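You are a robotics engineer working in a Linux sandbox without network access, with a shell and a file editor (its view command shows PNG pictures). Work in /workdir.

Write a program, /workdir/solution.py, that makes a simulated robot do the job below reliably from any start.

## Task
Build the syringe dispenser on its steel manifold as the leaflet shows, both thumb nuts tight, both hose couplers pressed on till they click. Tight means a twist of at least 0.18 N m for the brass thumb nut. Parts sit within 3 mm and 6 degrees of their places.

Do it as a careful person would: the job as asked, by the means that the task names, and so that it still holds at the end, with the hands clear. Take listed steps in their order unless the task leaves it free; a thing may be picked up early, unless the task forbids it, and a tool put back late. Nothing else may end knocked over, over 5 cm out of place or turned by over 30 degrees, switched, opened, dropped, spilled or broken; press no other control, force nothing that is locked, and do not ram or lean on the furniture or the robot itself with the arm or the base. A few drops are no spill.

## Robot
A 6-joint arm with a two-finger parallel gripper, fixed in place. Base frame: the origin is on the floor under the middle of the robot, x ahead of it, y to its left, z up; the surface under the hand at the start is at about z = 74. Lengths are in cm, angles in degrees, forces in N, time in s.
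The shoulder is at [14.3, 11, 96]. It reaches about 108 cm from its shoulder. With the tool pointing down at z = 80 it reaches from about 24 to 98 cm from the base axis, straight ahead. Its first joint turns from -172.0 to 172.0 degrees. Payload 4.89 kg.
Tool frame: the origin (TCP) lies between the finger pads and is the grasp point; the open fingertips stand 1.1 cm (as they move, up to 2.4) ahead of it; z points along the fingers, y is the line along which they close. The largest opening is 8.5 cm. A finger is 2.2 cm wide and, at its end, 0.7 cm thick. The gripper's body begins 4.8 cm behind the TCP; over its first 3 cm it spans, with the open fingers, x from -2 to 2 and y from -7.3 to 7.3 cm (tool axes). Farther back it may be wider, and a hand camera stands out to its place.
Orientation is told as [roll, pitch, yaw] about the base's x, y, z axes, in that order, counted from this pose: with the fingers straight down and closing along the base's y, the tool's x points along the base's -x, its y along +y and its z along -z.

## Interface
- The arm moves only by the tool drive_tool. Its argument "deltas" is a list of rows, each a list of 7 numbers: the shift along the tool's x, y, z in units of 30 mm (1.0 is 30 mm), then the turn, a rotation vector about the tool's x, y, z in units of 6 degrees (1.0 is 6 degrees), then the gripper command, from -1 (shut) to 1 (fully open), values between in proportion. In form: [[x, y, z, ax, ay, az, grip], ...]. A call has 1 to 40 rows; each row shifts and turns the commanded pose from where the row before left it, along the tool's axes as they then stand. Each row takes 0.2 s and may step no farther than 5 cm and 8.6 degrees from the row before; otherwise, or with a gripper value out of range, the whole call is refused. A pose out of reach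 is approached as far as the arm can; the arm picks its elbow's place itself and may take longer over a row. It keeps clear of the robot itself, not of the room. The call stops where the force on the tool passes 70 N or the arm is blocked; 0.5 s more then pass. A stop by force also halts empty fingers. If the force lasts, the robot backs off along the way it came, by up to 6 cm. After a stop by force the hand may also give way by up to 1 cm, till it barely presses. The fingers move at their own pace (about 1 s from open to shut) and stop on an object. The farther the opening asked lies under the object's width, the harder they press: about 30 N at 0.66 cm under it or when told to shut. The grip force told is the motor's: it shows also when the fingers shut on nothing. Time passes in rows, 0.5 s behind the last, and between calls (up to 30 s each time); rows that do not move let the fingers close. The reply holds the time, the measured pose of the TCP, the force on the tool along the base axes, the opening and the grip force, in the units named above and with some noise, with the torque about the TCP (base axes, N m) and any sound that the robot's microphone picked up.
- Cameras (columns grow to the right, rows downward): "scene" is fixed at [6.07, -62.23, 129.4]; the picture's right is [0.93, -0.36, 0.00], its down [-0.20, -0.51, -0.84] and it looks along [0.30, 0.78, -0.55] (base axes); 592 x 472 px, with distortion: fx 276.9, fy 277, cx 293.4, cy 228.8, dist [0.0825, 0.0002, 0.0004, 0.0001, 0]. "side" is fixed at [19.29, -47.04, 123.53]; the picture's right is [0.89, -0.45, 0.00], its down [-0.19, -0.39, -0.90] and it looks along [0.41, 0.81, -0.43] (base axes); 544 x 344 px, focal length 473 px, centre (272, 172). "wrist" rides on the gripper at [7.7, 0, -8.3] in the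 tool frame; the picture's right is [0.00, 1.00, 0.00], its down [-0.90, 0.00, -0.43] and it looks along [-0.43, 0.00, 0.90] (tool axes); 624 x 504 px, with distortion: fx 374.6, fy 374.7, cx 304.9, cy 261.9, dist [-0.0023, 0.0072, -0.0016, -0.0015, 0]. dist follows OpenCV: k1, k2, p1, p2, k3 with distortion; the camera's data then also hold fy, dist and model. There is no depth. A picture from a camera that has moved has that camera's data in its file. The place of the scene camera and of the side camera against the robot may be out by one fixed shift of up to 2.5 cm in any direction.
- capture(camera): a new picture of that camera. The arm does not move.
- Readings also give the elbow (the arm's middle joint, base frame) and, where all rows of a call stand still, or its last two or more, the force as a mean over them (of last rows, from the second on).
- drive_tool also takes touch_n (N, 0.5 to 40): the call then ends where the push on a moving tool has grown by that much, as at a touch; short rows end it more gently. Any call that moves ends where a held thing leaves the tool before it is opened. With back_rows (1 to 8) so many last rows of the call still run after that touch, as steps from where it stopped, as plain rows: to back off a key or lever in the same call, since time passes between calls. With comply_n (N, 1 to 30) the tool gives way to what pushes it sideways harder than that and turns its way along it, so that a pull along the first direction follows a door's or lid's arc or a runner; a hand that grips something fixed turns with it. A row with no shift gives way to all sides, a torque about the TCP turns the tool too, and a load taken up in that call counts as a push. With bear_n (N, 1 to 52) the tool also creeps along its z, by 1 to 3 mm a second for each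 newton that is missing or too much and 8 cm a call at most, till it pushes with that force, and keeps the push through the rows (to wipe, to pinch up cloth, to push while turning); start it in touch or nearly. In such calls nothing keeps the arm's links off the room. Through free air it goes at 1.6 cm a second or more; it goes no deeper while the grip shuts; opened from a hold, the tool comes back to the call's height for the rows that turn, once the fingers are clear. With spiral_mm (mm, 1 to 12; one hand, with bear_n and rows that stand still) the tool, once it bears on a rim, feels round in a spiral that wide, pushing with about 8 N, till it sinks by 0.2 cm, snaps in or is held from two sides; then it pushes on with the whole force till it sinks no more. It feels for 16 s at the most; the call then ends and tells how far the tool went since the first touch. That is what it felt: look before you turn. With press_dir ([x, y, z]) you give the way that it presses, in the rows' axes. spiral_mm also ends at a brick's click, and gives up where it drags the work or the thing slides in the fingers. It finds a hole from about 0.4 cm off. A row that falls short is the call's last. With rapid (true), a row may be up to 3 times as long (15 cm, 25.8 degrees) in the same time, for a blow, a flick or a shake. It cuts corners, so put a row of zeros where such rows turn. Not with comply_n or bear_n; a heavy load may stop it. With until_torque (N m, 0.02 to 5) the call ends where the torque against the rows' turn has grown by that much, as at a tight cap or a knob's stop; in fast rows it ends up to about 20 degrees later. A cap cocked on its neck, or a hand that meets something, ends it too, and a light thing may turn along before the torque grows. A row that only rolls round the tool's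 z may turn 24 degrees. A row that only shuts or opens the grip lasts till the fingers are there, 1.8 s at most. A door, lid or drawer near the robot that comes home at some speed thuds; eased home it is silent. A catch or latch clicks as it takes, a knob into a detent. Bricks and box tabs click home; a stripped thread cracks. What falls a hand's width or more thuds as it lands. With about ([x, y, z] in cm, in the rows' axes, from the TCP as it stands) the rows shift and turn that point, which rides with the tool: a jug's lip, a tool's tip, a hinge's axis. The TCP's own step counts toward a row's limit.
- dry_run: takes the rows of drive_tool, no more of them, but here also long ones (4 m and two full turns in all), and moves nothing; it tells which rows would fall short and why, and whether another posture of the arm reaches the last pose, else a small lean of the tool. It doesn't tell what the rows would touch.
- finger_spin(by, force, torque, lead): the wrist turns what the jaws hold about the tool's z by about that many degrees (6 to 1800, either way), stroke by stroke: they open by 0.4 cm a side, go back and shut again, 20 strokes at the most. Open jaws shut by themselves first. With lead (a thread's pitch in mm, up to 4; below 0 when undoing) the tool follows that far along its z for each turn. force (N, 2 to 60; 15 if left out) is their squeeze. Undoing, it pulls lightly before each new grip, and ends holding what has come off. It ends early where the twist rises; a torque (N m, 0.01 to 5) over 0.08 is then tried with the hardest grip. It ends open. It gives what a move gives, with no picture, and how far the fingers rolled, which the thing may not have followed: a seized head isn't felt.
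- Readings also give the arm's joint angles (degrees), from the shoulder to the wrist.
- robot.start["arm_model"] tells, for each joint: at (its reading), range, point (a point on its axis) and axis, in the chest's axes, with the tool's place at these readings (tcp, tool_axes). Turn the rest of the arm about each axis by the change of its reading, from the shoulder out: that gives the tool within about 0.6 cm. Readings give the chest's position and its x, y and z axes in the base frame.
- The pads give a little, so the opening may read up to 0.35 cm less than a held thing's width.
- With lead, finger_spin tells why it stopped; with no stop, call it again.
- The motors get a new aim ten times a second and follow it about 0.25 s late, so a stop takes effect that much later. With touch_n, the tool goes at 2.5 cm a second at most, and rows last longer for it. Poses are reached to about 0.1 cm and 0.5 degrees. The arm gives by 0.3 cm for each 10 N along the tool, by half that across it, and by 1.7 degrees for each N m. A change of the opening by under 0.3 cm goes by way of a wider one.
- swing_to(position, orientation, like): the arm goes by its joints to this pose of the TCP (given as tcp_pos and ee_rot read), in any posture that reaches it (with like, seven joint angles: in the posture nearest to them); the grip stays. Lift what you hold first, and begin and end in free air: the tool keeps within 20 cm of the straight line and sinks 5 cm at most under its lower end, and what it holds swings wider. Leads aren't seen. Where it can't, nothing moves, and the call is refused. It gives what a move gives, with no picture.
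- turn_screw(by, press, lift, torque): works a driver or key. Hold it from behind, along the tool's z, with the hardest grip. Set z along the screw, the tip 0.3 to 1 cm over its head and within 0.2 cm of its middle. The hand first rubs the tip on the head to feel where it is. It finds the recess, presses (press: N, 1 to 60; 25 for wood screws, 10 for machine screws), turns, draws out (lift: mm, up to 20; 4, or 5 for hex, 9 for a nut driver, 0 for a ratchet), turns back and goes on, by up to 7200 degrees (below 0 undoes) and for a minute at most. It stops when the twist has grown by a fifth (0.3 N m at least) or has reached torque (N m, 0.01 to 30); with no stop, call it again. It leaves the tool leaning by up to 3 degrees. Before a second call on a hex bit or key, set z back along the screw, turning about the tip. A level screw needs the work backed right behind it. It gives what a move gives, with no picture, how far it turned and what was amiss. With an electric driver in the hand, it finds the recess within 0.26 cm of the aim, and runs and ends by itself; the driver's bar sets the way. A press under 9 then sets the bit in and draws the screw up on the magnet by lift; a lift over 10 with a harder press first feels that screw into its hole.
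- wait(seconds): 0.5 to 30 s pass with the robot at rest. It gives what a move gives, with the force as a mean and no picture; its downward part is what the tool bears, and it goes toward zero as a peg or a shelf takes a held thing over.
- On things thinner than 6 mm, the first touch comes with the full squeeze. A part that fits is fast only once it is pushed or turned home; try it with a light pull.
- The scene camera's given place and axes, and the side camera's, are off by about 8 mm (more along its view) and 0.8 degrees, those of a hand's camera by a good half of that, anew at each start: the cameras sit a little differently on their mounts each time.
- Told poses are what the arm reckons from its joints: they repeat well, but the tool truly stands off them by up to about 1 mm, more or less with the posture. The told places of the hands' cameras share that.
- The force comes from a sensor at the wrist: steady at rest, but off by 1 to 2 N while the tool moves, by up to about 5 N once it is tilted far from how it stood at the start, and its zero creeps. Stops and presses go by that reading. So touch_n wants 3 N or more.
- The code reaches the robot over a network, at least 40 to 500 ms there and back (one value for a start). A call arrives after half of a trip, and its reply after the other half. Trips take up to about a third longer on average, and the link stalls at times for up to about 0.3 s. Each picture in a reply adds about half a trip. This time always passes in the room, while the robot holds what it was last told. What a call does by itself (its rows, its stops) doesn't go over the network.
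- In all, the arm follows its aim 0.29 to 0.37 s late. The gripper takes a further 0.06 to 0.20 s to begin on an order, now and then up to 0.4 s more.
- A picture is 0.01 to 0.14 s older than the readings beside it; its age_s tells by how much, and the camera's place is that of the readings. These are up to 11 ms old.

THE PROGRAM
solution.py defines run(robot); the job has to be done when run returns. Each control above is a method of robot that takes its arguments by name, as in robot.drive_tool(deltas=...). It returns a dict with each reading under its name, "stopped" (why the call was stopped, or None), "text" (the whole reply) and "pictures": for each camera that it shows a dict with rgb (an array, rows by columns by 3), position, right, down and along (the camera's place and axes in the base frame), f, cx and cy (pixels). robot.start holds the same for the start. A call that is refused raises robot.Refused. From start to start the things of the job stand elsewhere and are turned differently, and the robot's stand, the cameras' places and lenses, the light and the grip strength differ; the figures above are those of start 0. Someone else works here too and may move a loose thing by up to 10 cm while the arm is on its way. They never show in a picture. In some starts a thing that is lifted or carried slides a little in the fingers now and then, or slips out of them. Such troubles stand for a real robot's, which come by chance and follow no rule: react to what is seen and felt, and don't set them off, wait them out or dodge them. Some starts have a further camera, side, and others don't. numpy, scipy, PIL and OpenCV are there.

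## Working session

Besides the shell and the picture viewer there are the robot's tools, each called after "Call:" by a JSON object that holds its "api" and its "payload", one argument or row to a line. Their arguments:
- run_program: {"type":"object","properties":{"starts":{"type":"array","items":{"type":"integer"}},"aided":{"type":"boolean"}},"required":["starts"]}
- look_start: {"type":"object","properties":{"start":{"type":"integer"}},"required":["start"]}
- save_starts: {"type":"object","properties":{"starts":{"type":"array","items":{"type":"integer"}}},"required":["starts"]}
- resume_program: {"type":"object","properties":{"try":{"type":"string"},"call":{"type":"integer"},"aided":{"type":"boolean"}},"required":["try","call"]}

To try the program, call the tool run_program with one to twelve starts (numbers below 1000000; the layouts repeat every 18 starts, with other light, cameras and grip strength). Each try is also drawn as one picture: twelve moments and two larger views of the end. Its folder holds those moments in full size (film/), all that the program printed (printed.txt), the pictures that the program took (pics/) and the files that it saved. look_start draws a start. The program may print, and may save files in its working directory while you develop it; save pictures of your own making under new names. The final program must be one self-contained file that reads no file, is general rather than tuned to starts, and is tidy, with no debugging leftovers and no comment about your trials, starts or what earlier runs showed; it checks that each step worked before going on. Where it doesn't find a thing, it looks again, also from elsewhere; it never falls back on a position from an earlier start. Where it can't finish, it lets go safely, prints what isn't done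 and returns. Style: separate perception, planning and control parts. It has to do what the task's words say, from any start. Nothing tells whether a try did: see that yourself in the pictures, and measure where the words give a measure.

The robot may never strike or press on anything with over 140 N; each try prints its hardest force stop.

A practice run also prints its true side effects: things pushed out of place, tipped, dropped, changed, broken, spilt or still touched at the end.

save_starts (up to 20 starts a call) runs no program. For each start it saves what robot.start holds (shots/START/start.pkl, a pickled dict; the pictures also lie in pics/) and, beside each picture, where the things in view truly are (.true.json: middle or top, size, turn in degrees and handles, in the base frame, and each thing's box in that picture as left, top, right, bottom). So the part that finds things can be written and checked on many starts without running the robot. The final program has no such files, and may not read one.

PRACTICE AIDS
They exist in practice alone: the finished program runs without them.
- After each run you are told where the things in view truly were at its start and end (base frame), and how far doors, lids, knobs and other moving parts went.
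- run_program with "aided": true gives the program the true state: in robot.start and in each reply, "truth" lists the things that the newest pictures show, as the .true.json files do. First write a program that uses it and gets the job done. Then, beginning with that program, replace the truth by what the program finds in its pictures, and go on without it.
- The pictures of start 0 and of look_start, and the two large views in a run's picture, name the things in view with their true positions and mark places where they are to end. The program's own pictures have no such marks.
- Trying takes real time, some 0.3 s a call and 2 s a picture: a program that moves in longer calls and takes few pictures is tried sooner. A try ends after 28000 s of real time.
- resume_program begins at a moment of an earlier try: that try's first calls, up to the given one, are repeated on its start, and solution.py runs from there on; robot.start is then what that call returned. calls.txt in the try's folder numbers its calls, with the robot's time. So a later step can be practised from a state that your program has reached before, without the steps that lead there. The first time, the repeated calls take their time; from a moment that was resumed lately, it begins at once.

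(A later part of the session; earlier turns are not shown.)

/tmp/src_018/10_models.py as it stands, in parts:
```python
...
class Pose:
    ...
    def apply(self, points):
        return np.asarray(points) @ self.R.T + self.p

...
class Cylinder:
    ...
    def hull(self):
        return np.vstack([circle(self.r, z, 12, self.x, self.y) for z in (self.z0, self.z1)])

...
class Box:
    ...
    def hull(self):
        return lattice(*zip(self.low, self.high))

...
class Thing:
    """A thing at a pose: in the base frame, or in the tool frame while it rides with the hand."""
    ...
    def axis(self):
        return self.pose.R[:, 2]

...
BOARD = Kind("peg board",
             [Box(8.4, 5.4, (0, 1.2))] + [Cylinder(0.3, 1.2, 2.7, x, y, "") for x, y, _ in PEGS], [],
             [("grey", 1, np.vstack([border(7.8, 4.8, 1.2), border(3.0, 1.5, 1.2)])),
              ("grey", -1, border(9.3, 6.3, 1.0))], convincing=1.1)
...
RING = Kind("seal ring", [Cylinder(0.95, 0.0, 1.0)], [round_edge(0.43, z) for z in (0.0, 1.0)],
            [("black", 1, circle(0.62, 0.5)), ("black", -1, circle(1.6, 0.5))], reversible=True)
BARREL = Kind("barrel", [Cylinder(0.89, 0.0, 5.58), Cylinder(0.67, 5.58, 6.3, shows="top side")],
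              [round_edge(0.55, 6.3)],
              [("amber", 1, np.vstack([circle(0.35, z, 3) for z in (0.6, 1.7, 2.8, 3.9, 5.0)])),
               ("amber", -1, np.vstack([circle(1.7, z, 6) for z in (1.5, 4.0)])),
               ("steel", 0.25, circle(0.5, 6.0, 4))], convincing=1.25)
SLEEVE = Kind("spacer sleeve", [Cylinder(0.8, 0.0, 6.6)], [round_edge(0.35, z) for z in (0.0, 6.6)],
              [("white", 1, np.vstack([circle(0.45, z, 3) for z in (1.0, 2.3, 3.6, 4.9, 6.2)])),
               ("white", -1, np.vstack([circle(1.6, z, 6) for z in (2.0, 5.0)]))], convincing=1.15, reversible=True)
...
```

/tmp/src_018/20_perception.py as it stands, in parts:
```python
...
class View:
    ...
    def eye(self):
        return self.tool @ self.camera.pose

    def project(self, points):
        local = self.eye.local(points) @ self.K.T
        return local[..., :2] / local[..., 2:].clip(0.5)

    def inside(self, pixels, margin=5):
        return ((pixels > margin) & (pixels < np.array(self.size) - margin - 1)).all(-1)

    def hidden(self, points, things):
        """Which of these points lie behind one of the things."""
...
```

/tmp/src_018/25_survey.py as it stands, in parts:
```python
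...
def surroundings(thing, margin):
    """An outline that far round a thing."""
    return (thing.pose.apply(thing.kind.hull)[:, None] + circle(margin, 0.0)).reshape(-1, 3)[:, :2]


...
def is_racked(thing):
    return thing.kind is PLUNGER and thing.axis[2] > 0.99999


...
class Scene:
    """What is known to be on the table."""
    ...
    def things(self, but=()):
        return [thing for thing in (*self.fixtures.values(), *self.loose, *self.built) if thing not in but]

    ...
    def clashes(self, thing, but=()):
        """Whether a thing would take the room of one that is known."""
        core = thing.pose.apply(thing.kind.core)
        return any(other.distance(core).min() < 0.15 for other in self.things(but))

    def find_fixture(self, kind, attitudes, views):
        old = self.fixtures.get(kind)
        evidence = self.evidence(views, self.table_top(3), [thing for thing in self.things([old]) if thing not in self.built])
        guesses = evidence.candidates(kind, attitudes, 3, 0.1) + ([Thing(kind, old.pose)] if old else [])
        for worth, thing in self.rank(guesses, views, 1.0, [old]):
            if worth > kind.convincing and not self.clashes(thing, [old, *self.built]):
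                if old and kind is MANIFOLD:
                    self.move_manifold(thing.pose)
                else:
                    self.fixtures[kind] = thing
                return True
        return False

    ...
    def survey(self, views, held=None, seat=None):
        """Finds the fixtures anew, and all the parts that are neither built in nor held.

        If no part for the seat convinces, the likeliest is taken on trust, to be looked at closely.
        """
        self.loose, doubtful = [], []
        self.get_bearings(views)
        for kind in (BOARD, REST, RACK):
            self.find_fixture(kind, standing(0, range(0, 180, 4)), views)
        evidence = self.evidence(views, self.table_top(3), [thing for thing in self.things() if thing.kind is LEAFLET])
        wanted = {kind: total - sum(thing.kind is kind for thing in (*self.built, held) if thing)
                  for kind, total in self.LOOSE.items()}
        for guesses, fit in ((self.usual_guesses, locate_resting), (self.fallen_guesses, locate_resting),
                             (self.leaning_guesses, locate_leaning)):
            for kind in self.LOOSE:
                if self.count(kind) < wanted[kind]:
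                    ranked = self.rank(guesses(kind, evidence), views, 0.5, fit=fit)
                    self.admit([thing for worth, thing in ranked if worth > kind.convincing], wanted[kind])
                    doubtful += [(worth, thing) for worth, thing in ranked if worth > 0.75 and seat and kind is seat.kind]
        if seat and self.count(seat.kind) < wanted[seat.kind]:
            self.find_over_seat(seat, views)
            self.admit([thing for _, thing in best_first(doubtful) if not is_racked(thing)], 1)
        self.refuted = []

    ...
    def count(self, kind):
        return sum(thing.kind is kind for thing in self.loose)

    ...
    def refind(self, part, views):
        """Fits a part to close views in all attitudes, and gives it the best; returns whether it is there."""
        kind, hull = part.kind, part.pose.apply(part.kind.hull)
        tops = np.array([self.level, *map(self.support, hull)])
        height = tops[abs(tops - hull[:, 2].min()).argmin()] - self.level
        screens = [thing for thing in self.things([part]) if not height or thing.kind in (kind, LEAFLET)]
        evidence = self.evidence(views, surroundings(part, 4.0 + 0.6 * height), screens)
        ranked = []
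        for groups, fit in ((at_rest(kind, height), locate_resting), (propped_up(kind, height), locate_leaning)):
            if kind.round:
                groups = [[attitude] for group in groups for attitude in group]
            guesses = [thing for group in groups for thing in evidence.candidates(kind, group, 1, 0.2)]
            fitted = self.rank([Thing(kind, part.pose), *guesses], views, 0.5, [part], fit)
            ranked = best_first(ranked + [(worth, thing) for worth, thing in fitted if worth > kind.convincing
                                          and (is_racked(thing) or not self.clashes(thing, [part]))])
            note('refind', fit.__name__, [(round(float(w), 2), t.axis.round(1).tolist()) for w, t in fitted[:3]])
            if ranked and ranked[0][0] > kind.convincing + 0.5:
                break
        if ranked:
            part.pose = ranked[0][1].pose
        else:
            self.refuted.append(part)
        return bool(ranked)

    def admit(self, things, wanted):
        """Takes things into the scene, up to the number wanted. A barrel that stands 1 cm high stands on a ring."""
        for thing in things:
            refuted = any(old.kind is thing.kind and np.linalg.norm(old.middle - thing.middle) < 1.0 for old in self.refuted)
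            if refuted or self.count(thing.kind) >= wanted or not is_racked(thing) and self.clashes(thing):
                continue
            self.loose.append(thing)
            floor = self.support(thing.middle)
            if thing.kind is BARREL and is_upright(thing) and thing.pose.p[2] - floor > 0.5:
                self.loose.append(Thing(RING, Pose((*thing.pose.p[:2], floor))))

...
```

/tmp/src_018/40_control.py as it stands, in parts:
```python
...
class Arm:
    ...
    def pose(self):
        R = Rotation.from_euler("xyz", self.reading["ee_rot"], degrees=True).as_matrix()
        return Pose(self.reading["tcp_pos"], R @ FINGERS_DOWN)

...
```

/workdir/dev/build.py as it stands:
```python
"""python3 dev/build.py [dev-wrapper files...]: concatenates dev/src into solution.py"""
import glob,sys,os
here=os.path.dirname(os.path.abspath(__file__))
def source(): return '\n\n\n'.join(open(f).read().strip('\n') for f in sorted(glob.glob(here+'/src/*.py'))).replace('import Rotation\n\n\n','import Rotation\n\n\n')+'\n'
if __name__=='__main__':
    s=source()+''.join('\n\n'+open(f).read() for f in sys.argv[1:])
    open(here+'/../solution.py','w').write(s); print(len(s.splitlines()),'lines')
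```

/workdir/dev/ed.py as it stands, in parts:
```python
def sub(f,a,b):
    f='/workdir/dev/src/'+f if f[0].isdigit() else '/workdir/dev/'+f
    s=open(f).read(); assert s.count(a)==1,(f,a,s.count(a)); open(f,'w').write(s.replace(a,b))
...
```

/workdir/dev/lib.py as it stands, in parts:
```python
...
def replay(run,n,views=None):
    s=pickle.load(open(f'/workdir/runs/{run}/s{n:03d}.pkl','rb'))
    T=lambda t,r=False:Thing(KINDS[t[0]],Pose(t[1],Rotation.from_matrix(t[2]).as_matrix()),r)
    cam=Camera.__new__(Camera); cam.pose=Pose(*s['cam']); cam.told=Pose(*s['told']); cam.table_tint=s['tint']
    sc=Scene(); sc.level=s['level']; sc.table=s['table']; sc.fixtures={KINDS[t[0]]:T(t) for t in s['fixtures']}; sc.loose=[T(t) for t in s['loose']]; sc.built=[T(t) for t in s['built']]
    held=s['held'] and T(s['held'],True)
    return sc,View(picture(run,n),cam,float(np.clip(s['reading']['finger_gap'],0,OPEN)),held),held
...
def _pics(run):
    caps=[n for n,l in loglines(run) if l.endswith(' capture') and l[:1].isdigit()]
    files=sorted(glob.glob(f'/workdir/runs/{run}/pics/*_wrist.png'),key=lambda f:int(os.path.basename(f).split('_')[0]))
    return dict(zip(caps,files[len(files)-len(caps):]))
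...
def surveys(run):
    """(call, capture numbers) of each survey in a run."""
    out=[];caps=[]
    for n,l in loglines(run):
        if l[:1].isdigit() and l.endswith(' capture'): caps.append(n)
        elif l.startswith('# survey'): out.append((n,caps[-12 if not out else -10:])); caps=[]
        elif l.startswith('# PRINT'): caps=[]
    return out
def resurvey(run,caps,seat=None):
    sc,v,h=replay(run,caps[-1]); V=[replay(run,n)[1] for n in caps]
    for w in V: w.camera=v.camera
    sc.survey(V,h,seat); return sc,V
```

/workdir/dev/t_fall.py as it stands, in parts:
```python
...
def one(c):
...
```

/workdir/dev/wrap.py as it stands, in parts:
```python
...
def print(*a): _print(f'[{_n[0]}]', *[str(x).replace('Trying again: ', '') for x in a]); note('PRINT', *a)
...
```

```bash
cd /workdir/dev; cat src/20_perception.py | sed -n 1,273p
```

```text
# ======================================================================================
# Perception
# ======================================================================================

def ramp(value, start, end):
    """0 at start, 1 at end, and level beyond them."""
    return np.clip((value - start) / (end - start), 0, 1)


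def sample(image, pixels, how=cv2.INTER_LINEAR):
    """The values of an image at an array of (column, row) places; zero outside it."""
    flat = pixels.reshape(-1, 2).astype(np.float32)
    padded = np.resize(flat, (-(-len(flat) // 256), 256, 2)) if len(flat) else np.zeros((1, 1, 2), np.float32)
    values = cv2.remap(image, padded, None, how).reshape(padded[..., 0].size, -1)[:len(flat)]
    return values.reshape(pixels.shape[:-1] + image.shape[2:]).astype(np.float32)


def band(value, low, high, soft):
    return ramp(value, low - soft, low + soft) * ramp(value, high + soft, high - soft)


def tint_of(rgb):
    """Red and blue against green, which light and shade leave unchanged."""
    logs = np.log(rgb + np.float32(4))
    return logs[..., ::2] - logs[..., 1:2]


def table_tint(views):
    """The tint of the table: the yellowest one that fills a good share of the pictures."""
    tints = np.vstack([tint_of(view.rgb[::3, ::3])[view.rgb[::3, ::3].mean(2) > 70] for view in views])
    counts = np.histogram2d(*tints.T, bins=160, range=[(-0.8, 0.8)] * 2)[0]
    share = cv2.boxFilter(counts / len(tints), -1, (5, 5), normalize=False)
    peaks = np.argwhere((share == cv2.dilate(share, np.ones((7, 7)))) & (share >= min(0.1, share.max())))
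    peak = peaks[np.argmax(peaks[:, 0] - peaks[:, 1])] / 100 - 0.795
    return np.median(tints[(abs(tints - peak) < 0.04).all(1)], axis=0)


def colour_maps(rgb, tint):
    """For each colour name, how well each pixel fits it (0 to 255), judged against the table."""
    u, v = cv2.split(tint_of(rgb) - tint.astype(np.float32))
    depth, hue = np.hypot(u, v), np.degrees(np.arctan2(v, u))
    level = np.log(rgb.mean(2, np.float32) + 4)
    level -= np.median(level[depth < 0.04]) if (depth < 0.04).mean() > 0.02 else 5.0
    cool = 5.0 * v - 2.1 * u
    neutral = band(cool, 0.5, 2.0, 0.12) * ramp(abs(0.92 * u + 0.38 * v), 0.12, 0.07)
    maps = {"bare": ramp(depth, 0.1, 0.06) * ramp(level, -1.0, -0.7),
            "black": ramp(level, -0.65, -0.95) * ramp(depth, 0.45, 0.3),
            "steel": neutral * ramp(level, -0.9, -0.7),
            "grey": neutral * ramp(cool, 0.75, 1.0) * band(level, -1.1, 0.0, 0.12),
            "white": neutral * ramp(level - 0.8 * (cool - 0.8), -0.35, -0.1),
            "paper": band(cool, 0.35, 1.5, 0.1) * ramp(level, -0.15, 0.05),
            "blue": ramp(cool, 2.2, 3.4),
            "red": ramp(depth, 0.3, 0.6) * band(hue, -18, 25, 6),
            "orange": ramp(depth, 0.6, 0.8) * band(hue, -55, -22, 5),
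            "amber": band(depth, 0.13, 0.8, 0.05) * band(hue, -63, -5, 5) * ramp(level, 0.1, -0.1),
            "brass": ramp(depth, 0.15, 0.3) * band(hue, -115, -66, 4)}
    maps["amber"] *= 1 - cv2.dilate(np.maximum(maps["orange"], maps["red"]), np.ones((5, 5)))
    return {name: (255 * fit).astype(np.uint8) for name, fit in maps.items()}


class Camera:
    """The wrist camera: its pose in the tool frame, as told and as measured, and its colour cast."""

    def __init__(self, picture, tool):
        self.told = tool.inverse() @ self.told_pose(picture)
        self.pose = self.told
        self.table_tint = None

    @staticmethod
    def told_pose(picture):
        axes = np.array([picture["right"], picture["down"], picture["along"]]).T
        return Pose(picture["position"], Rotation.from_matrix(axes).as_matrix())

    @property
    def pivot(self):
        return self.pose.p


class View:
    """One picture, freed of distortion, with the tool's pose and what rode with the tool."""
    FINE = 16      # steps of a stored tone to one of the picture

    def __init__(self, picture, camera, gap, held=None):
        self.camera = camera
        self.tool = camera.told_pose(picture) @ camera.told.inverse()
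        self.gap, self.hand = gap, hand(gap)
        self.riders = [self.hand] + ([held] if held else [])
        self.K = np.array([[picture["f"], 0, picture["cx"]], [0, picture.get("fy", picture["f"]), picture["cy"]], [0, 0, 1]])
        self.size = picture["rgb"].shape[1::-1]
        maps = cv2.initUndistortRectifyMap(self.K, np.array(picture.get("dist", np.zeros(5))), None, self.K, self.size, cv2.CV_32FC1)
        rgb = cv2.remap(picture["rgb"].astype(np.float32), *maps, cv2.INTER_CUBIC, borderMode=cv2.BORDER_REPLICATE)
        rgb = cv2.GaussianBlur(rgb.clip(0, 255), (0, 0), 0.6)
        red, green, blue = cv2.split(rgb)
        tones = np.dstack([(red + green + blue) / 3, 1.2 * (red - green), 1.2 * (blue - (red + green) / 2)])
        dx, dy = (cv2.Sobel(tones, -1, *order, scale=0.125) for order in ((1, 0), (0, 1)))
        slopes = cv2.GaussianBlur(np.dstack([(dx * dx).sum(2), (dx * dy).sum(2), (dy * dy).sum(2)]), (0, 0), 0.8)
        self.rgb = rgb.round().astype(np.uint8)
        self.tones, self.slopes = (image.clip(-3e4, 3e4).round().astype(np.int16) for image in (self.FINE * tones, slopes))

    def colours(self):
        return colour_maps(self.rgb, self.camera.table_tint)

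    @property
    def eye(self):
        return self.tool @ self.camera.pose

    def project(self, points):
        local = self.eye.local(points) @ self.K.T
        return local[..., :2] / local[..., 2:].clip(0.5)

    def inside(self, pixels, margin=5):
        return ((pixels > margin) & (pixels < np.array(self.size) - margin - 1)).all(-1)

    def hidden(self, points, things):
        """Which of these points lie behind one of the things."""
        eye = self.eye.p
        rays = unit(points - eye)
        hidden = np.zeros(len(points), bool)
        for thing in things:
            pose = thing.placed(self.tool)
            if np.linalg.norm(np.cross(rays, pose.apply(thing.kind.middle) - eye), axis=1).min() < thing.kind.radius:
                for solid in thing.kind.solids:
                    hidden |= solid.hides(pose.local(points), pose.local(eye))
        return hidden

    def covered(self, things, margin):
        """The pixels that these things cover."""
        mask = np.zeros(self.size[::-1], np.uint8)
        for thing in things:
            for solid in thing.kind.solids:
                corners = self.project(thing.placed(self.tool).apply(solid.hull()))
                cv2.fillConvexPoly(mask, cv2.convexHull(corners.clip(-2e4, 2e4).round().astype(np.int32)), 1)
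        return cv2.dilate(mask, np.ones((2 * margin + 1,) * 2)) > 0


class Outline:
    """The edges of a thing that a view should show, and where it does show edges."""

    def __init__(self, view, thing, others):
        self.view, self.thing = view, thing
        pose = thing.placed(view.tool)
        edges = thing.kind.edges(pose.local(view.eye.p))
        points = pose.apply(edges[:, :3])
        pixels = view.project(points)
        along = view.project(points + 0.01 * edges[:, 3:] @ pose.R.T) - pixels
        blockers = dict.fromkeys([thing, *view.riders, *others])
        seen = view.inside(pixels) & ~view.hidden(points, blockers)
        seen &= np.linalg.norm(along, axis=1) * np.linalg.norm(points - view.eye.p, axis=1) > 0.002 * view.K[0, 0]
        self.points, self.pixels, self.along = edges[seen, :3], pixels[seen], unit(along[seen])
        self.normals = self.along[:, ::-1] * (-1, 1)

    def match(self, reach):
        """Looks across each edge, up to reach pixels, for the nearest clear step in tone."""
        steps = np.arange(-reach - 1.5, reach + 1.51, 0.5)
        across = self.pixels[:, None] + steps[:, None] * self.normals[:, None]
        profile = sum(sample(self.view.tones, across + k * self.along[:, None], cv2.INTER_CUBIC) for k in (-1, 0, 1))
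        profile /= 3 * View.FINE
        slope = np.linalg.norm(profile[:, 2:] - profile[:, :-2], axis=2)
        before, here, after, steps = slope[:, :-2], slope[:, 1:-1], slope[:, 2:], steps[2:-2]
        appeal = ((here >= before) & (here > after)) * np.sqrt(here) * np.exp(-0.5 * (steps / reach) ** 2)
        best = np.arange(len(appeal)), appeal.argmax(1)
        bend = np.minimum(before[best] - 2 * here[best] + after[best], -1e-6)
        self.offsets = steps[best[1]] + np.clip(0.25 * (before[best] - after[best]) / bend, -0.5, 0.5)
        self.weights = ramp(here[best], 2.0, 12.0) * (appeal[best] > 0)
        return self

    def misfit(self):
        pixels = self.view.project(self.thing.placed(self.view.tool).apply(self.points))
        return ((pixels - self.pixels) * self.normals).sum(1) - self.offsets


def adjust(sightings, leeway, others=(), reaches=(4, 2.5, 1.5, 1.5)):
    """Moves things (or the camera) until their edges lie on those of the pictures.

    sightings: pairs of a view and a thing in it
    leeway:    for each body that may move, how far its six pose values are likely to be off,
               or a list of the twists (of likely size) that it may make
    Returns the share of the edges that were found where they should be.
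    """
    starts = [(body, body.pose, body.pivot) for body in leeway]
    modes = block_diag(*(np.diag(ways) if np.ndim(ways) == 1 else ways for ways in leeway.values()))
    modes = modes[modes.any(axis=1)]

    def put(values):
        for (body, pose, pivot), twist in zip(starts, (values @ modes).reshape(-1, 6)):
            body.pose = pose.twisted(twist, pivot)

    def misfit(values):
        put(values)
        return np.concatenate([outline.misfit() for outline in outlines])

    values = np.zeros(len(modes))
    for reach in reaches:
        outlines = [Outline(view, thing, others).match(reach) for view, thing in sightings]
        weights = np.concatenate([outline.weights for outline in outlines])
        errors = misfit(values)
        slopes = np.array([misfit(values + 1e-3 * step) - errors for step in np.eye(len(modes))]).T / 1e-3
        step = np.zeros(len(modes))
        for scale in (reach, reach / 2, reach / 3, reach / 3):
            weighted = slopes.T * weights / (1 + ((errors + slopes @ step) / scale) ** 2)
            step = -np.linalg.solve(weighted @ slopes + np.eye(len(modes)), weighted @ errors + values)
        values = values + step
        errors = misfit(values)
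    return (ramp(weights, 0, 0.3) * (abs(errors) < 1.0)).sum() / max(len(errors), 20)


def rate(thing, views, twists, others=()):
    """How well the views bear out the thing's edges and its colours, for each twist of its pose."""
    turns, pivot = turn(twists[:, 3:]), thing.pivot

    def pixels(view, points):
        moved = np.einsum("nij,mj->nmi", turns, thing.pose.apply(points) - pivot) + pivot + twists[:, None, :3]
        return view.project(view.tool.apply(moved) if thing.riding else moved)

    edges, count = np.zeros(len(twists)), 0
    for view in views:
        outline = Outline(view, thing, others)
        nx, ny = outline.normals[::2].T
        slope = (sample(view.slopes, pixels(view, outline.points[::2])) * np.c_[nx * nx, 2 * nx * ny, ny * ny]).sum(2)
        edges += np.sqrt(slope.clip(0) / (slope.clip(0) + 100)).sum(1)
        count += len(nx)
    colours = np.zeros(len(twists))
    for colour, weight, points in thing.kind.probes:
        total, seen = 0, 0.01
        for view in views:
            placed = thing.placed(view.tool).apply(points)
            blockers = [other for other in (*view.riders, *others) if other is not thing]
            free = view.inside(view.project(placed)) & ~view.hidden(placed, blockers)
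            if weight < 0:
                free &= ~view.hidden(2 * placed - view.eye.p, [thing])
            total += sample(view.colours[colour], pixels(view, points[free])).sum(1) / 255
            seen += free.sum()
        colours += weight * total / seen
    return edges / max(count, 10), colours


def settle(thing, views, span, others=()):
    """Moves a thing to the best of a lattice of poses, within span of its six pose values."""
    nearest = min(np.linalg.norm(thing.placed(view.tool).apply(thing.kind.middle) - view.eye.p) for view in views)
    step = 2.5 * nearest / views[0].K[0, 0] * np.repeat([1.0, 57.3 / thing.kind.radius], 3)
    span = np.array(span, float)
    while span.any():
        counts = np.ceil(span / step)
        coarse = np.prod(2 * counts + 1) > 3000
        if coarse:
            counts = np.minimum(counts, (3000 ** (1 / np.count_nonzero(span)) - 1) // 2)
        twists = lattice(*(np.linspace(-s, s, int(2 * n + 1)) for s, n in zip(span, counts)))
        merit = sum(rate(thing, views, twists, others)) - 0.02 * np.linalg.norm(twists / (span + 1e-9), axis=1)
        thing.pose = thing.pose.twisted(twists[merit.argmax()], thing.pivot)
        span = coarse * np.minimum(1.5 * span / np.maximum(counts, 1), 0.6 * span)


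def locate(thing, views, span, others=()):
    """Fits a thing to the views, searching within span; returns the share of its edges found."""
    settle(thing, views, span, others)
    return adjust([(view, thing) for view in views], {thing: np.array(span) / 2}, others)


def calibrate_on_fingers(camera, views):
    """A first measure of where the camera sits, from where it sees the finger pads."""
    pads = views[0].hand
    settle(pads, views, (2.0, 1.5, 2.6, 0, 0, 0))
    camera.pose, pads.pose = camera.pose.shifted(-pads.pose.p), Pose()
    return adjust([(view, view.hand) for view in views], {camera: (0.3, 0.3, 0.3, 0.3, 0.3, 0.3)}, reaches=(5, 3, 2, 1.5))


def calibrate_on_manifold(camera, views, manifold):
    """The camera's pose on the hand, from the pads and from the manifold seen from several sides."""
    settle(manifold, views, (0.8, 0.8, 0, 0, 0, 3))
    sightings = [(view, thing) for view in views for thing in (manifold, view.hand)]
    leeway = {camera: (0.3, 0.3, 0.3, 1, 1, 1), manifold: (0.5, 0.5, 0.05, 0, 0, 2)}
    return adjust(sightings, leeway, reaches=(8, 6, 4, 3, 2, 1.5, 1.5))
```

```bash
cd /workdir/dev; cat > t_tmp.py <<'E'
from lib import *
run='018_start2032'
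S=surveys(run); print(S)
n,caps=S[1]
rank=Scene.rank
def spy(s,c,*a,**k):
    r=rank(s,c,*a,**k)
    if r and r[0][1].kind in (BARREL,RING): print(r[0][1].kind.name,[(round(float(w),2),t.pose.p.round(1).tolist(),round(float(t.axis[2]),2)) for w,t in r if w>.7])
    return r
Scene.rank=spy
sc,V=resurvey(run,caps)
for t in sc.loose:
    if t.kind in (BARREL,RING): print(t.kind.name,t.pose.p,t.axis)
print([t.kind.name for t in sc.built])
E
python3 t_tmp.py; grep -n "PRINT\|survey" /workdir/runs/018_start2032/log.txt | cut -c1-250
```

```text
[(33, [11, 13, 15, 17, 19, 21, 23, 25, 27, 29, 31, 33]), (137, [119, 121, 123, 125, 127, 129, 131, 133, 135, 137]), (210, [192, 194, 196, 198, 200, 202, 204, 206, 208, 210])]
barrel [(1.89, [80.5, 49.0, 74.9], 1.0), (1.82, [83.4, 64.2, 73.9], 1.0), (1.78, [80.5, 49.0, 75.1], 1.0), (1.69, [81.9, 64.0, 74.9], 1.0), (1.69, [67.7, 20.7, 73.9], 1.0), (1.66, [84.7, 45.7, 73.9], 1.0), (1.53, [82.4, 64.0, 73.9], 1.0), (1.14, [84.4, 45.7, 74.9], 1.0), (1.03, [84.1, 64.3, 73.9], 1.0), (1.03, [82.3, 64.1, 74.9], -0.04), (1.0, [67.6, 20.8, 74.9], 1.0), (0.94, [83.1, 64.2, 74.9], 1.0), (0.83, [85.7, 46.2, 75.2], -0.13)]
seal ring [(2.13, [69.7, 65.6, 73.9], 1.0), (2.09, [70.3, 35.9, 73.9], 1.0), (2.08, [53.8, 48.5, 73.9], 1.0)]
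barrel [80.47 48.99 74.87] [0. 0. 1.]
barrel [83.4  64.19 73.87] [0. 0. 1.]
barrel [81.93 64.05 74.87] [0. 0. 1.]
seal ring [81.93 64.05 73.87] [0. 0. 1.]
barrel [67.67 20.72 73.87] [0. 0. 1.]
seal ring [69.7  65.62 73.87] [0. 0. 1.]
seal ring [70.32 35.92 73.87] [0. 0. 1.]
['blue coupler', 'red coupler', 'seal ring']
35:   # survey {'plate': 1, 'bar': 1, 'sleeve': 2, 'barrel': 4, 'nut': 2, 'coupler': 1, 'ring': 4, 'plunger': 4} ['leaflet', 'manifold', 'peg board', 'rest', 'plunger rack'] []
172:   # PRINT Trying again: the fingers did not close on the seal ring.
194:   # survey {'plate': 1, 'bar': 1, 'sleeve': 2, 'barrel': 4, 'nut': 2, 'coupler': 0, 'ring': 3, 'plunger': 4} ['leaflet', 'manifold', 'peg board', 'rest', 'plunger rack'] []
284:   # PRINT Trying again: the barrel is not where it was.
306:   # survey {'plate': 1, 'bar': 1, 'sleeve': 2, 'barrel': 4, 'nut': 2, 'coupler': 0, 'ring': 1, 'plunger': 4} ['leaflet', 'manifold', 'peg board', 'rest', 'plunger rack'] []
907:   # PRINT The dispenser is built.
```

```bash
cd /workdir/dev; cat src/10_models.py
```

```text
# ======================================================================================
# Models
# ======================================================================================

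TABLE = 74.0
X, Y, Z = np.eye(3)
FINGERS_DOWN = np.diag([-1.0, 1.0, -1.0])
OPEN = 8.5


def unit(v):
    return v / np.maximum(np.linalg.norm(v, axis=-1, keepdims=True), 1e-9)


def turn(vector):
    """The matrix of a rotation vector in degrees (or the matrices of several)."""
    return Rotation.from_rotvec(vector, degrees=True).as_matrix()


def turn_of(matrix):
    return Rotation.from_matrix(matrix).as_rotvec(degrees=True)


def angle_between(a, b):
    return np.degrees(np.arccos(np.clip(unit(a) @ unit(b), -1, 1)))


def turn_onto(a, b):
    """The shortest rotation that takes the direction a to the direction b."""
    axis = np.cross(a, b)
    if np.linalg.norm(axis) < 1e-6:
        axis = np.cross(a, X if abs(a[0]) < 0.9 else Y)
    return turn(unit(axis) * angle_between(a, b))


class Pose:
    def __init__(self, p=(0, 0, 0), R=np.eye(3)):
        self.p, self.R = np.array(p, float), np.array(R, float)

    def __matmul__(self, other):
        return Pose(self.apply(other.p), self.R @ other.R)

    def apply(self, points):
        return np.asarray(points) @ self.R.T + self.p

    def local(self, points):
        return (np.asarray(points) - self.p) @ self.R

    def inverse(self):
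        return Pose(-self.p @ self.R, self.R.T)

    def shifted(self, by):
        return Pose(self.p + by, self.R)

    def twisted(self, twist, pivot):
        """Turned about the pivot by twist[3:], then shifted by twist[:3]."""
        R = turn(twist[3:])
        return Pose(pivot + R @ (self.p - pivot) + twist[:3], R @ self.R)


def circle(r, z, n=8, x=0.0, y=0.0):
    a = np.arange(n) * 2 * np.pi / n
    return np.c_[x + r * np.cos(a), y + r * np.sin(a), np.full(n, float(z))]


def lattice(*axes):
    return np.array(list(itertools.product(*(np.atleast_1d(a) for a in axes))), float)


def line_edge(a, b, n):
    """Points along a straight edge, each followed by the edge's direction."""
    a, b = np.array(a, float), np.array(b, float)
    steps = (np.arange(n)[:, None] + 0.5) / n
    return np.c_[a + steps * (b - a), np.tile(unit(b - a), (n, 1))]


def round_edge(r, z, x=0.0, y=0.0):
    n = int(12 + 20 * r)
    return np.c_[circle(r, z, n, x, y), np.cross(Z, circle(1.0, 0.0, n))]


@dataclass
class Cylinder:
    """Upright in the frame of its thing. 'shows' names the edges worth looking for."""
    r: float
    z0: float
    z1: float
    x: float = 0.0
    y: float = 0.0
    shows: str = "top side foot"

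    def hull(self):
        return np.vstack([circle(self.r, z, 12, self.x, self.y) for z in (self.z0, self.z1)])

    def distance(self, points):
        out = np.hypot(points[..., 0] - self.x, points[..., 1] - self.y) - self.r
        up = np.maximum(self.z0 - points[..., 2], points[..., 2] - self.z1)
        return np.hypot(out.clip(0), up.clip(0)) + np.maximum(out, up).clip(None, 0)

    def hides(self, points, eye):
        ray, start = eye - points + 1e-9, points[:, :2] - (self.x, self.y)
        a, b = (ray[:, :2] ** 2).sum(1), (start * ray[:, :2]).sum(1)
        root = np.sqrt((b * b - a * ((start ** 2).sum(1) - (self.r - 0.01) ** 2)).clip(0))
        ends = (np.array([[self.z0 + 0.02], [self.z1 - 0.02]]) - points[:, 2]) / ray[:, 2]
        enter = np.maximum((-b - root) / a, ends.min(0)).clip(0)
        return enter < np.minimum((-b + root) / a, ends.max(0)).clip(None, 1)

    def edges(self, eye):
        found = [round_edge(self.r, z, self.x, self.y)
                 for name, z in (("top", self.z1), ("foot", self.z0)) if name in self.shows]
        reach = np.hypot(eye[0] - self.x, eye[1] - self.y)
        if "side" in self.shows and reach > 1.5 * self.r:
            towards = np.arctan2(eye[1] - self.y, eye[0] - self.x)
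            for a in towards + np.array([-1, 1]) * np.arccos(self.r / reach):
                x, y = self.x + self.r * np.cos(a), self.y + self.r * np.sin(a)
                count = int(2 + 2.5 * (self.z1 - self.z0))
                found.append(line_edge((x, y, self.z0), (x, y, self.z1), count))
        return found


class Box:
    def __init__(self, x, y, z, shows="top side foot"):
        """Each extent is a pair of bounds, or a half width about zero."""
        bounds = [sorted(e) if np.ndim(e) else (-e, e) for e in (x, y, z)]
        self.low, self.high = np.array(bounds, float).T
        self.shows = shows

    def hull(self):
        return lattice(*zip(self.low, self.high))

    def distance(self, points):
        out = np.maximum(self.low - points, points - self.high)
        return np.linalg.norm(out.clip(0), axis=-1) + out.max(-1).clip(None, 0)

    def hides(self, points, eye):
        ray = eye - points + 1e-9
        a, b = (self.low + 0.02 - points) / ray, (self.high - 0.02 - points) / ray
        return np.minimum(a, b).max(1).clip(0) < np.maximum(a, b).min(1).clip(None, 1)

    def edges(self, eye):
        (x0, y0, z0), (x1, y1, z1) = self.low, self.high
        corners = [(x0, y0), (x1, y0), (x1, y1), (x0, y1)]
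        lines = []
        for a, b in zip(corners, corners[1:] + corners[:1]):
            lines += [("top", (*a, z1), (*b, z1)), ("foot", (*a, z0), (*b, z0)), ("side", (*a, z0), (*a, z1))]
        return [line_edge(a, b, int(min(30, 2 + 1.5 * np.linalg.norm(np.subtract(a, b)))))
                for name, a, b in lines if name in self.shows]


@dataclass(eq=False)
class Kind:
    """A kind of thing. Its frame lies in the middle of its foot, z up.

    marks:  edges drawn on it, such as holes and labels
    probes: (colour, weight, points): where a picture of it has a colour, or lacks it
    convincing: the least merit at which it counts as seen
    reversible: whether it is the same either way up
    """
    name: str
    solids: list
    marks: list = field(default_factory=list)
    probes: list = field(default_factory=list)
    convincing: float = 1.35
    reversible: bool = False

    def __post_init__(self):
        self.hull = np.vstack([solid.hull() for solid in self.solids])
        self.middle = (self.hull.min(0) + self.hull.max(0)) / 2
        self.size = np.ptp(self.hull, axis=0)
        self.radius = np.linalg.norm(self.hull - self.middle, axis=1).max()
        self.round = all(isinstance(solid, Cylinder) for solid in self.solids)
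        spine = self.size * (Z if self.round else X)
        self.core = self.middle + np.outer(np.linspace(-0.2, 0.35, 5), spine)

    def edges(self, eye):
        return np.vstack([edge for solid in self.solids for edge in solid.edges(eye)] + self.marks)


class Thing:
    """A thing at a pose: in the base frame, or in the tool frame while it rides with the hand."""

    def __init__(self, kind, pose, riding=False):
        self.kind, self.pose, self.riding = kind, pose, riding

    @property
    def axis(self):
        return self.pose.R[:, 2]

    @property
    def middle(self):
        return self.pose.apply(self.kind.middle)

    @property
    def pivot(self):
        return np.zeros(3) if self.riding else self.middle

    def reversed(self):
        """Its pose when turned over in its place."""
        return self.pose @ Pose(self.kind.size[2] * Z, turn(180 * Y))

    def placed(self, tool):
        """Its pose in the base frame, with the tool at that pose."""
        return tool @ self.pose if self.riding else self.pose

    def distance(self, points):
        local = self.pose.local(points)
        return np.min([solid.distance(local) for solid in self.kind.solids], axis=0)


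SPIGOTS = (-5.4, -1.8, 1.8, 5.4)
STUDS = (-9.0, 9.0)
ROW = 1.0
PORTS = {"blue": (-3.6, -2.2), "red": (3.6, -2.2)}
DECK = 2.6
RACK_HOLES = (-6.9, -2.3, 2.3, 6.9)
PEGS = lattice((-5.6, 0.0, 5.6), (-3.0, 3.0), 1.2)


def border(half_x, half_y, z):
    """Points round a rectangle."""
    return np.vstack([lattice(np.linspace(-half_x, half_x, 7)[1:-1], (-half_y, half_y), z),
                      lattice((-half_x, half_x), np.linspace(-half_y, half_y, 5)[1:-1], z)])


def coupler(colour):
    return Kind(f"{colour} coupler",
                [Cylinder(0.8, 0.0, 1.8), Cylinder(0.33, 1.8, 2.9, shows=""), Cylinder(0.27, 2.9, 3.2, shows="top")],
                probes=[(colour, 1, np.vstack([circle(0.5, 0.5, 4), circle(0.55, 1.3, 6)])),
                        (colour, -1, circle(1.5, 1.0))])


MANIFOLD = Kind(
    "manifold",
    [Box(10.5, 3.6, (0, DECK), shows="top")]
    + [Cylinder(0.34, DECK, DECK + 2.0, x, ROW, "top side") for x in SPIGOTS]
    + [Cylinder(0.26, DECK, 11.2, x, ROW, "top side") for x in STUDS]
    + [Cylinder(0.4, DECK, DECK + 1.0, x, y, "top side") for x, y in PORTS.values()],
    [round_edge(1.13, DECK, x, y) for x, y in PORTS.values()],
    [(colour, 0.3, circle(0.75, DECK, 6, x, y)) for colour, (x, y) in PORTS.items()]
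    + [("steel", 0.4, border(9.8, 2.9, DECK)), ("steel", -0.3, border(11.8, 4.9, DECK))],
    convincing=1.1)
RACK = Kind("plunger rack", [Box(9.35, 2.5, (0, 3.3))], [],
            [("steel", 1, np.vstack([border(8.9, 2.1, z) for z in (0.0, 3.0)])),
             ("steel", -1, np.vstack([border(10.3, 3.4, z) for z in (0.0, 3.3)]))], convincing=1.0)
BOARD = Kind("peg board",
             [Box(8.4, 5.4, (0, 1.2))] + [Cylinder(0.3, 1.2, 2.7, x, y, "") for x, y, _ in PEGS], [],
             [("grey", 1, np.vstack([border(7.8, 4.8, 1.2), border(3.0, 1.5, 1.2)])),
              ("grey", -1, border(9.3, 6.3, 1.0))], convincing=1.1)
REST = Kind("rest",
            [Box(4.9, 6.0, (0, 0.5), shows="top")] + [Box((x - 0.35, x + 0.35), 6.0, (0.5, 1.6)) for x in (-3.5, 3.5)],
            [], [("grey", 1, lattice((-4.3, -2, 0, 2, 4.3), (-1, 0, 1), 0.5)),
                 ("bare", -1, lattice((-4.3, 0, 4.3), (-5.4, -3.5, 3.5, 5.4), 0.5)),
                 ("grey", -1, border(5.8, 7.0, 0.5))], convincing=0.9)
LEAFLET = Kind("leaflet", [Box(21.0, (0, 0.3), (0, 29.7))], [],
               [("paper", 1, lattice(np.linspace(-20.2, 20.2, 12), 0, (0.8, 2.0))),
                ("bare", -1, lattice(np.linspace(-20.2, 20.2, 12), 0, (0.8, 4.0))),
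                ("paper", -0.5, lattice(np.linspace(-20, 20, 10), -0.6, -0.9)),
                ("paper", -0.5, lattice((-22, 22), 0, (0.8, 2.0, 4.0)))])
LEAFLET_LEAN = 30.0
LEAFLET_CARD = Kind("card under the leaflet", [Box(21.3, (-0.3, 21.0), (-0.3, 0.0))])

RING = Kind("seal ring", [Cylinder(0.95, 0.0, 1.0)], [round_edge(0.43, z) for z in (0.0, 1.0)],
            [("black", 1, circle(0.62, 0.5)), ("black", -1, circle(1.6, 0.5))], reversible=True)
BARREL = Kind("barrel", [Cylinder(0.89, 0.0, 5.58), Cylinder(0.67, 5.58, 6.3, shows="top side")],
              [round_edge(0.55, 6.3)],
              [("amber", 1, np.vstack([circle(0.35, z, 3) for z in (0.6, 1.7, 2.8, 3.9, 5.0)])),
               ("amber", -1, np.vstack([circle(1.7, z, 6) for z in (1.5, 4.0)])),
               ("steel", 0.25, circle(0.5, 6.0, 4))], convincing=1.25)
SLEEVE = Kind("spacer sleeve", [Cylinder(0.8, 0.0, 6.6)], [round_edge(0.35, z) for z in (0.0, 6.6)],
              [("white", 1, np.vstack([circle(0.45, z, 3) for z in (1.0, 2.3, 3.6, 4.9, 6.2)])),
               ("white", -1, np.vstack([circle(1.6, z, 6) for z in (2.0, 5.0)]))], convincing=1.15, reversible=True)
PLUNGER = Kind("plunger",
               [Cylinder(0.38, 0.03, 4.0, shows="side foot"), Cylinder(0.79, 4.05, 5.38),
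                Cylinder(0.28, 5.38, 6.66, shows="top side")], [],
               [("steel", 1, np.vstack([circle(0.55, 4.7, 4), lattice(0, 0, (0.3, 1.4, 2.5, 3.5, 6.3))])),
                ("steel", -1, np.vstack([*(circle(0.95, z, 4) for z in (1.0, 3.2, 6.2)), lattice(0, 0, (-0.6, 7.3))]))],
               convincing=1.15)
NUT = Kind("thumb nut", [Cylinder(0.8, 0.0, 0.5, shows="side foot"), Cylinder(1.3, 0.5, 1.4)],
           [round_edge(0.6, 1.4), round_edge(0.3, 1.4), round_edge(0.3, 0.0)],
           [("brass", 1, circle(0.95, 1.0)), ("brass", -1, circle(2.0, 1.0))])
PLATE = Kind("clamp plate", [Box(10.5, 1.6, (0, 0.6))],
             [round_edge(0.74, 0.6, x) for x in SPIGOTS] + [round_edge(0.365, 0.6, x) for x in STUDS],
             [("blue", 1, lattice((-10, -7.3, -3.6, 0, 3.6, 7.3, 10), (-1.1, 1.1), 0.5)),
              ("blue", -1, border(11.3, 2.4, 0.5))])
BAR = Kind("drive bar", [Box(6.6, 1.1, (0, 1.0))], [round_edge(0.385, 1.0, x) for x in SPIGOTS],
           [("orange", 1, lattice((-6.2, -3.6, 0, 3.6, 6.2), (-0.65, 0.65), 0.8)),
            ("orange", -1, border(7.4, 1.9, 0.8))])
COUPLERS = {colour: coupler(colour) for colour in PORTS}


def fingertip(gap):
    """How far the fingertips stand ahead of the TCP: they swing on links as they close."""
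    return 2.44 - 5.7 + np.sqrt(5.7 ** 2 - (gap / 2 - 0.55) ** 2)


def hand(gap):
    """The gripper at an opening, with its camera, in the tool frame."""
    tip, inner = fingertip(gap), gap / 2
    solids = [Box(2.0, 6.3 + 0.12 * gap, (-9.0, -5.3), ""), Box(3.8, 3.8, (-14.2, -9.0), ""),
              Box((-5.3, -3.0), 2.0, (-12.0, -7.8), "")]
    marks, dark, light = [], [], []
    for side in (-1, 1):
        solids += [Box(1.1, (side * inner, side * (inner + 0.66)), (tip - 3.75, tip), ""),
                   Box(0.75, (side * (inner + 0.66), side * (inner + 1.35)), (tip - 3.75, tip - 0.65), ""),
                   Box(1.5, (side * (inner + 0.2), side * (inner + 3.1)), (tip - 5.5, tip - 3.3), ""),
                   Box(2.0, (side * (0.7 * inner + 0.3), side * (5.6 + 0.2 * gap)), (-5.3, tip - 5.3), "")]
        marks += [line_edge((1.1, side * y, tip - 3.4), (1.1, side * y, tip - 0.5), 14) for y in (inner, inner + 0.66)]
        marks += [line_edge((-1.1, side * inner, tip - 3.0), (-1.1, side * inner, tip - 0.5), 14),
                  line_edge((-0.7, side * inner, tip), (0.7, side * inner, tip), 10)]
        dark += [lattice((-0.85, 0.0, 0.7), side * inner, tip - np.array([0.3, 1.2, 2.2]))]
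        light += [lattice(-1.4, side * inner, tip - np.array([0.3, 1.2, 2.2])),
                  lattice((-0.7, 0.0, 0.7), side * inner, tip + 0.35)]
    probes = [("black", 1, np.vstack(dark)), ("black", -1, np.vstack(light))]
    return Thing(Kind("hand", solids, marks, probes), Pose(), riding=True)


CAMERA_BODY = Box((3.0, 9.8), 1.8, (-12.5, -7.6))
```

```bash
cd /workdir/dev; ls /workdir/runs/018_start2032 | grep -v "^[sv][0-9]" | head -40; cat > t_tmp.py <<'E'
from lib import *
run='018_start2032'
for n in (34,139,212):
    try:
        c=min([k for k in _pics(run) if k>=n]); sc,v,h=replay(run,c)
    except NameError:
        import lib
        c=min([k for k in lib._pics(run) if k>=n]); sc,v,h=replay(run,c)
    print(c,[(t.kind.name,t.pose.p.round(1).tolist()) for t in sc.things() if t.kind in (BARREL,RING,BOARD,SLEEVE)])
E
python3 t_tmp.py
```

```text
calls.txt
film
film.png
fit033.pkl
fit060.pkl
fit087.pkl
fit109.pkl
fit159.pkl
fit181.pkl
fit232.pkl
fit253.pkl
fit274.pkl
fit295.pkl
fit336.pkl
fit356.pkl
fit376.pkl
fit397.pkl
fit422.pkl
fit446.pkl
fit468.pkl
fit490.pkl
fit512.pkl
fit534.pkl
log.txt
pics
printed.txt
solution.py
35 [('peg board', [77.4, 49.1, 73.9]), ('spacer sleeve', [74.5, 43.6, 75.1]), ('spacer sleeve', [80.5, 43.6, 75.1]), ('barrel', [83.4, 64.2, 73.9]), ('barrel', [67.7, 20.8, 73.9]), ('barrel', [80.5, 49.0, 74.9]), ('barrel', [84.4, 45.8, 73.9]), ('seal ring', [69.7, 65.6, 73.9]), ('seal ring', [76.4, 33.1, 73.9]), ('seal ring', [54.7, 43.0, 73.9]), ('seal ring', [53.8, 48.5, 73.9])]
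139 [('peg board', [77.5, 49.0, 73.9]), ('spacer sleeve', [74.5, 43.6, 75.1]), ('spacer sleeve', [80.5, 43.6, 75.1]), ('barrel', [80.5, 49.0, 74.9]), ('barrel', [83.4, 64.2, 73.9]), ('barrel', [81.9, 64.0, 74.9]), ('seal ring', [81.9, 64.0, 73.9]), ('barrel', [67.7, 20.7, 73.9]), ('seal ring', [69.7, 65.6, 73.9]), ('seal ring', [70.3, 35.9, 73.9]), ('seal ring', [54.3, 19.4, 76.5])]
212 [('peg board', [77.4, 49.1, 73.9]), ('spacer sleeve', [74.5, 43.6, 75.1]), ('spacer sleeve', [80.5, 43.6, 75.1]), ('barrel', [80.5, 49.0, 74.9]), ('barrel', [83.2, 64.2, 73.9]), ('barrel', [67.6, 20.8, 73.9]), ('barrel', [84.7, 45.8, 73.9]), ('seal ring', [53.8, 48.5, 73.9]), ('seal ring', [54.2, 19.5, 76.5]), ('seal ring', [54.5, 15.9, 76.5]), ('seal ring', [54.8, 12.3, 76.5])]
```

```bash
cd /workdir/dev; cat t_fall.py | head -50; cat t_ref.py | head -40; python3 - <<'E'
from ed import *
sub('25_survey.py','''    def find_fixture(self, kind, attitudes, views):''','''    def is_echo(self, thing, views):
        """Whether each view has a known thing of the same kind in line with this one."""
        core = thing.pose.apply(thing.kind.core)
        alike = [other for other in self.things() if other.kind is thing.kind]
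        return all(view.hidden(2 * core - view.eye.p, alike).mean() > 0.5
                   for view in views if view.inside(view.project(thing.middle)))

    def find_fixture(self, kind, attitudes, views):''')
sub('25_survey.py','''if worth > kind.convincing], wanted[kind])''','''if worth > kind.convincing], wanted[kind], views)''')
sub('25_survey.py','''if not is_racked(thing)], 1)''','''if not is_racked(thing)], 1, views)''')
sub('25_survey.py','''def admit(self, things, wanted):''','''def admit(self, things, wanted, views):''')
sub('25_survey.py','''            if refuted or self.count(thing.kind) >= wanted or not is_racked(thing) and self.clashes(thing):
                continue''','''            if refuted or self.count(thing.kind) >= wanted:
                continue
            if not is_racked(thing) and (self.clashes(thing) or self.is_echo(thing, views)):
                continue''')
sub('25_survey.py','''surroundings(part, 4.0 + 0.6 * height), screens)''','''surroundings(part, 3.4 + 0.6 * (hull[:, 2].max() - self.level)), screens)''')
E
cat > t_tmp.py <<'E'
from lib import *
import lib
lib.note=print
run='018_start2032'
S=surveys(run)
n,caps=S[1]
sc,V=resurvey(run,caps)
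for t in sc.loose:
    if t.kind in (BARREL,RING): print(t.kind.name,t.pose.p,t.axis)
sc,v,h=replay(run,189); V=[replay(run,n)[1] for n in (185,187,189)]
p=min([t for t in sc.loose if t.kind is BARREL],key=lambda t:np.linalg.norm(t.pose.p-(81.9,64,74.9)))
print(p.pose.p, sc.refind(p,V), p.pose.p)
sc,v,h=replay(run,189)
sc.loose=[t for t in sc.loose if np.linalg.norm(t.pose.p-(83.4,64.2,73.9))>.3]
p=min([t for t in sc.loose if t.kind is BARREL],key=lambda t:np.linalg.norm(t.pose.p-(81.9,64,74.9)))
sc.loose=[t for t in sc.loose if t is p or np.linalg.norm(t.pose.p-(81.9,64.2,73.9))>.5]
print(p.pose.p, sc.refind(p,V), p.pose.p)
E
python3 t_tmp.py
```

```text
from lib import *
import lib, multiprocessing as mp
CASES='''1011 741 bar 46.3,14.7,75.1
1012 479 plate 66.1,-11,74.3
1015 580 plate 62.7,2.5,76.2
1015 873 bar 66.8,17.5,77.1
1016 665 plate 68.8,3.8,75.8
1010 662 plunger 73.5,9,76.7
1010 683 plunger 73.5,9,76.7
1010 704 plunger 73.5,9,76.7
1025 882 plunger 72.1,18.7,76.7
1025 903 plunger 72.1,18.7,76.7
1019 303 barrel 58.1,6.3,78.9
1019 324 barrel 58.1,6.3,78.9
1014 725 plunger 72.6,-13.1,74.7
1012 766 plunger 76.3,-4.5,74.7
1018 219 ring 69.9,23.2,77.1
1025 429 sleeve 66.8,42,74.8
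1023 634 nut 0,0,0'''.split('\n')
def one(c):
    s,n,name,p=c.split(); run='016_start'+s; p=np.array(eval(p)); out=[]
    lib.note=lambda *a: out.append('      '+' '.join(map(str,a)))
    n,caps=min(surveys(run),key=lambda x:abs(x[0]-int(n))); t0=time.time(); log=[]
    rank=Scene.rank
    def spy(s,c,*a,**k):
        r=rank(s,c,*a,**k)
        if r and r[0][1].kind.name.endswith(name): log.append((len(c),[(round(float(w),2),round(float(np.linalg.norm(t.middle-p)),1)) for w,t in r[:3]],max([round(float(w),2) for w,t in r if np.linalg.norm(t.middle-p)>4 and not any(np.linalg.norm(t.middle-x.middle)<1 for x in s.things())]+[0])))
        return r
    Scene.rank=spy; sc,V=resurvey(run,caps,[x for _,ss in leaflet_steps() for x in ss if x.kind.name.endswith(name)][-1]); Scene.rank=rank
    c=sorted([t for t in sc.loose if t.kind.name.endswith(name)],key=lambda t:np.linalg.norm(t.middle-p))
    out.append(f'{s} {n} {name} {time.time()-t0:.0f}s {log}')
    if c:
        t=c[0]; out.append(f'      err {t.middle-p} axis {t.axis}')
        later=[m for m in lib._pics(run) if n<m<n+8]
        W=[replay(run,m)[1] for m in later] if len(later)==3 else V[:2]
        for w in W: w.camera=V[0].camera
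        t0=time.time(); r=sc.refind(t,W); out.append(f'      refind({len(W)}) {r} err {t.middle-p} axis {t.axis} {time.time()-t0:.0f}s')
        f=lambda t:(t.kind.name,t.pose.p,t.pose.R)
        pickle.dump(dict(fixtures=[f(x) for x in sc.fixtures.values()],loose=[f(x) for x in sc.loose],built=[f(x) for x in sc.built],level=sc.level,table=sc.table,part=sc.loose.index(t)),open(f'/tmp/case_{s}_{name}.pkl','wb'))
    return '\n'.join(out)
if __name__=='__main__':
    for s in mp.Pool(2).imap(one,[c for c in CASES if len(sys.argv)<2 or any(a in c for a in sys.argv[1:])]): print(s,flush=True)
from lib import *
import lib, resource
lib.note=lambda *a: print('     ',*a)
for run,kind,sv in (('015_start4',RING,(1,2,3,4)),('015_start8',NUT,(-3,-2,-1))):
    S=surveys(run)
    for i in sv:
        if i>=len(S): continue
        n,caps=S[i]; t0=time.time()
        sc,V=resurvey(run,caps)
        print(run,n,'%.0fs'%(time.time()-t0),{k.name.split()[-1]:sc.count(k) for k in sc.LOOSE},[(t.middle.round(1).tolist(),t.axis.round(2).tolist()) for t in sc.loose if t.kind is kind])
        want={'015_start4':(77.5,14.5),'015_start8':(88.2,42.8)}[run]
        c=[t for t in sc.loose if t.kind is kind and np.hypot(*(t.middle[:2]-want))<3]
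        if c:
            t0=time.time(); r=sc.refind(c[0],V[:2]); print('   refind',r,c[0].middle,c[0].axis,'%.1fs'%(time.time()-t0))
print(resource.getrusage(0).ru_maxrss/1e3,'MB')
barrel [80.47 48.99 74.87] [0. 0. 1.]
barrel [83.4  64.19 73.87] [0. 0. 1.]
barrel [81.93 64.05 74.87] [0. 0. 1.]
seal ring [81.93 64.05 73.87] [0. 0. 1.]
barrel [67.67 20.72 73.87] [0. 0. 1.]
seal ring [69.7  65.62 73.87] [0. 0. 1.]
seal ring [70.32 35.92 73.87] [0. 0. 1.]
refind locate_resting [(1.16, [0.0, 0.0, 1.0])]
refind locate_leaning [(0.53, [0.0, 0.0, 1.0])]
[81.93 64.05 74.87] False [81.93 64.05 74.87]
refind locate_resting [(1.89, [0.0, 0.0, 1.0]), (1.17, [0.0, 0.0, 1.0]), (0.85, [0.8, 0.6, -0.0])]
[81.93 64.05 74.87] True [83.18 64.12 73.87]
```

```bash
cd /workdir/dev; cat > t_tmp.py <<'E'
from lib import *
run='018_start2032'
S=surveys(run)
n,caps=S[1]
V=[replay(run,n)[1] for n in caps]
a=Thing(BARREL,Pose((83.4,64.19,73.87))); b=Thing(BARREL,Pose((81.93,64.05,74.87)))
core=b.pose.apply(b.kind.core)
for v in V: print(v.eye.p,v.inside(v.project(b.middle)),v.project(b.middle),v.hidden(2*core-v.eye.p,[a]))
E
python3 t_tmp.py
```

```text
[ 74.55  40.32 109.41] False [ 549.48 -374.65] [False False False False False]
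[ 80.28  26.45 109.33] True [103.32 389.23] [False False False False False]
[ 28.03 -12.72 116.54] False [803.1  468.54] [False False False False False]
[ 28.09  14.06 116.3 ] False [625.98 471.04] [False False False False False]
[ 28.03  39.03 116.39] True [462.74 468.67] [ True  True  True  True  True]
[ 28.21  62.14 116.35] True [317.78 468.05] [ True  True  True  True  True]
[ 46.16  60.15 116.27] True [331.55 380.47] [ True  True  True  True  True]
[ 46.06  37.06 116.18] True [504.34 379.64] [ True  True  True  True  True]
[ 45.89  11.17 116.21] False [699.75 377.38] [False False False False False]
[ 46.1  -13.81 116.4 ] False [887.12 378.69] [False False False False False]
```

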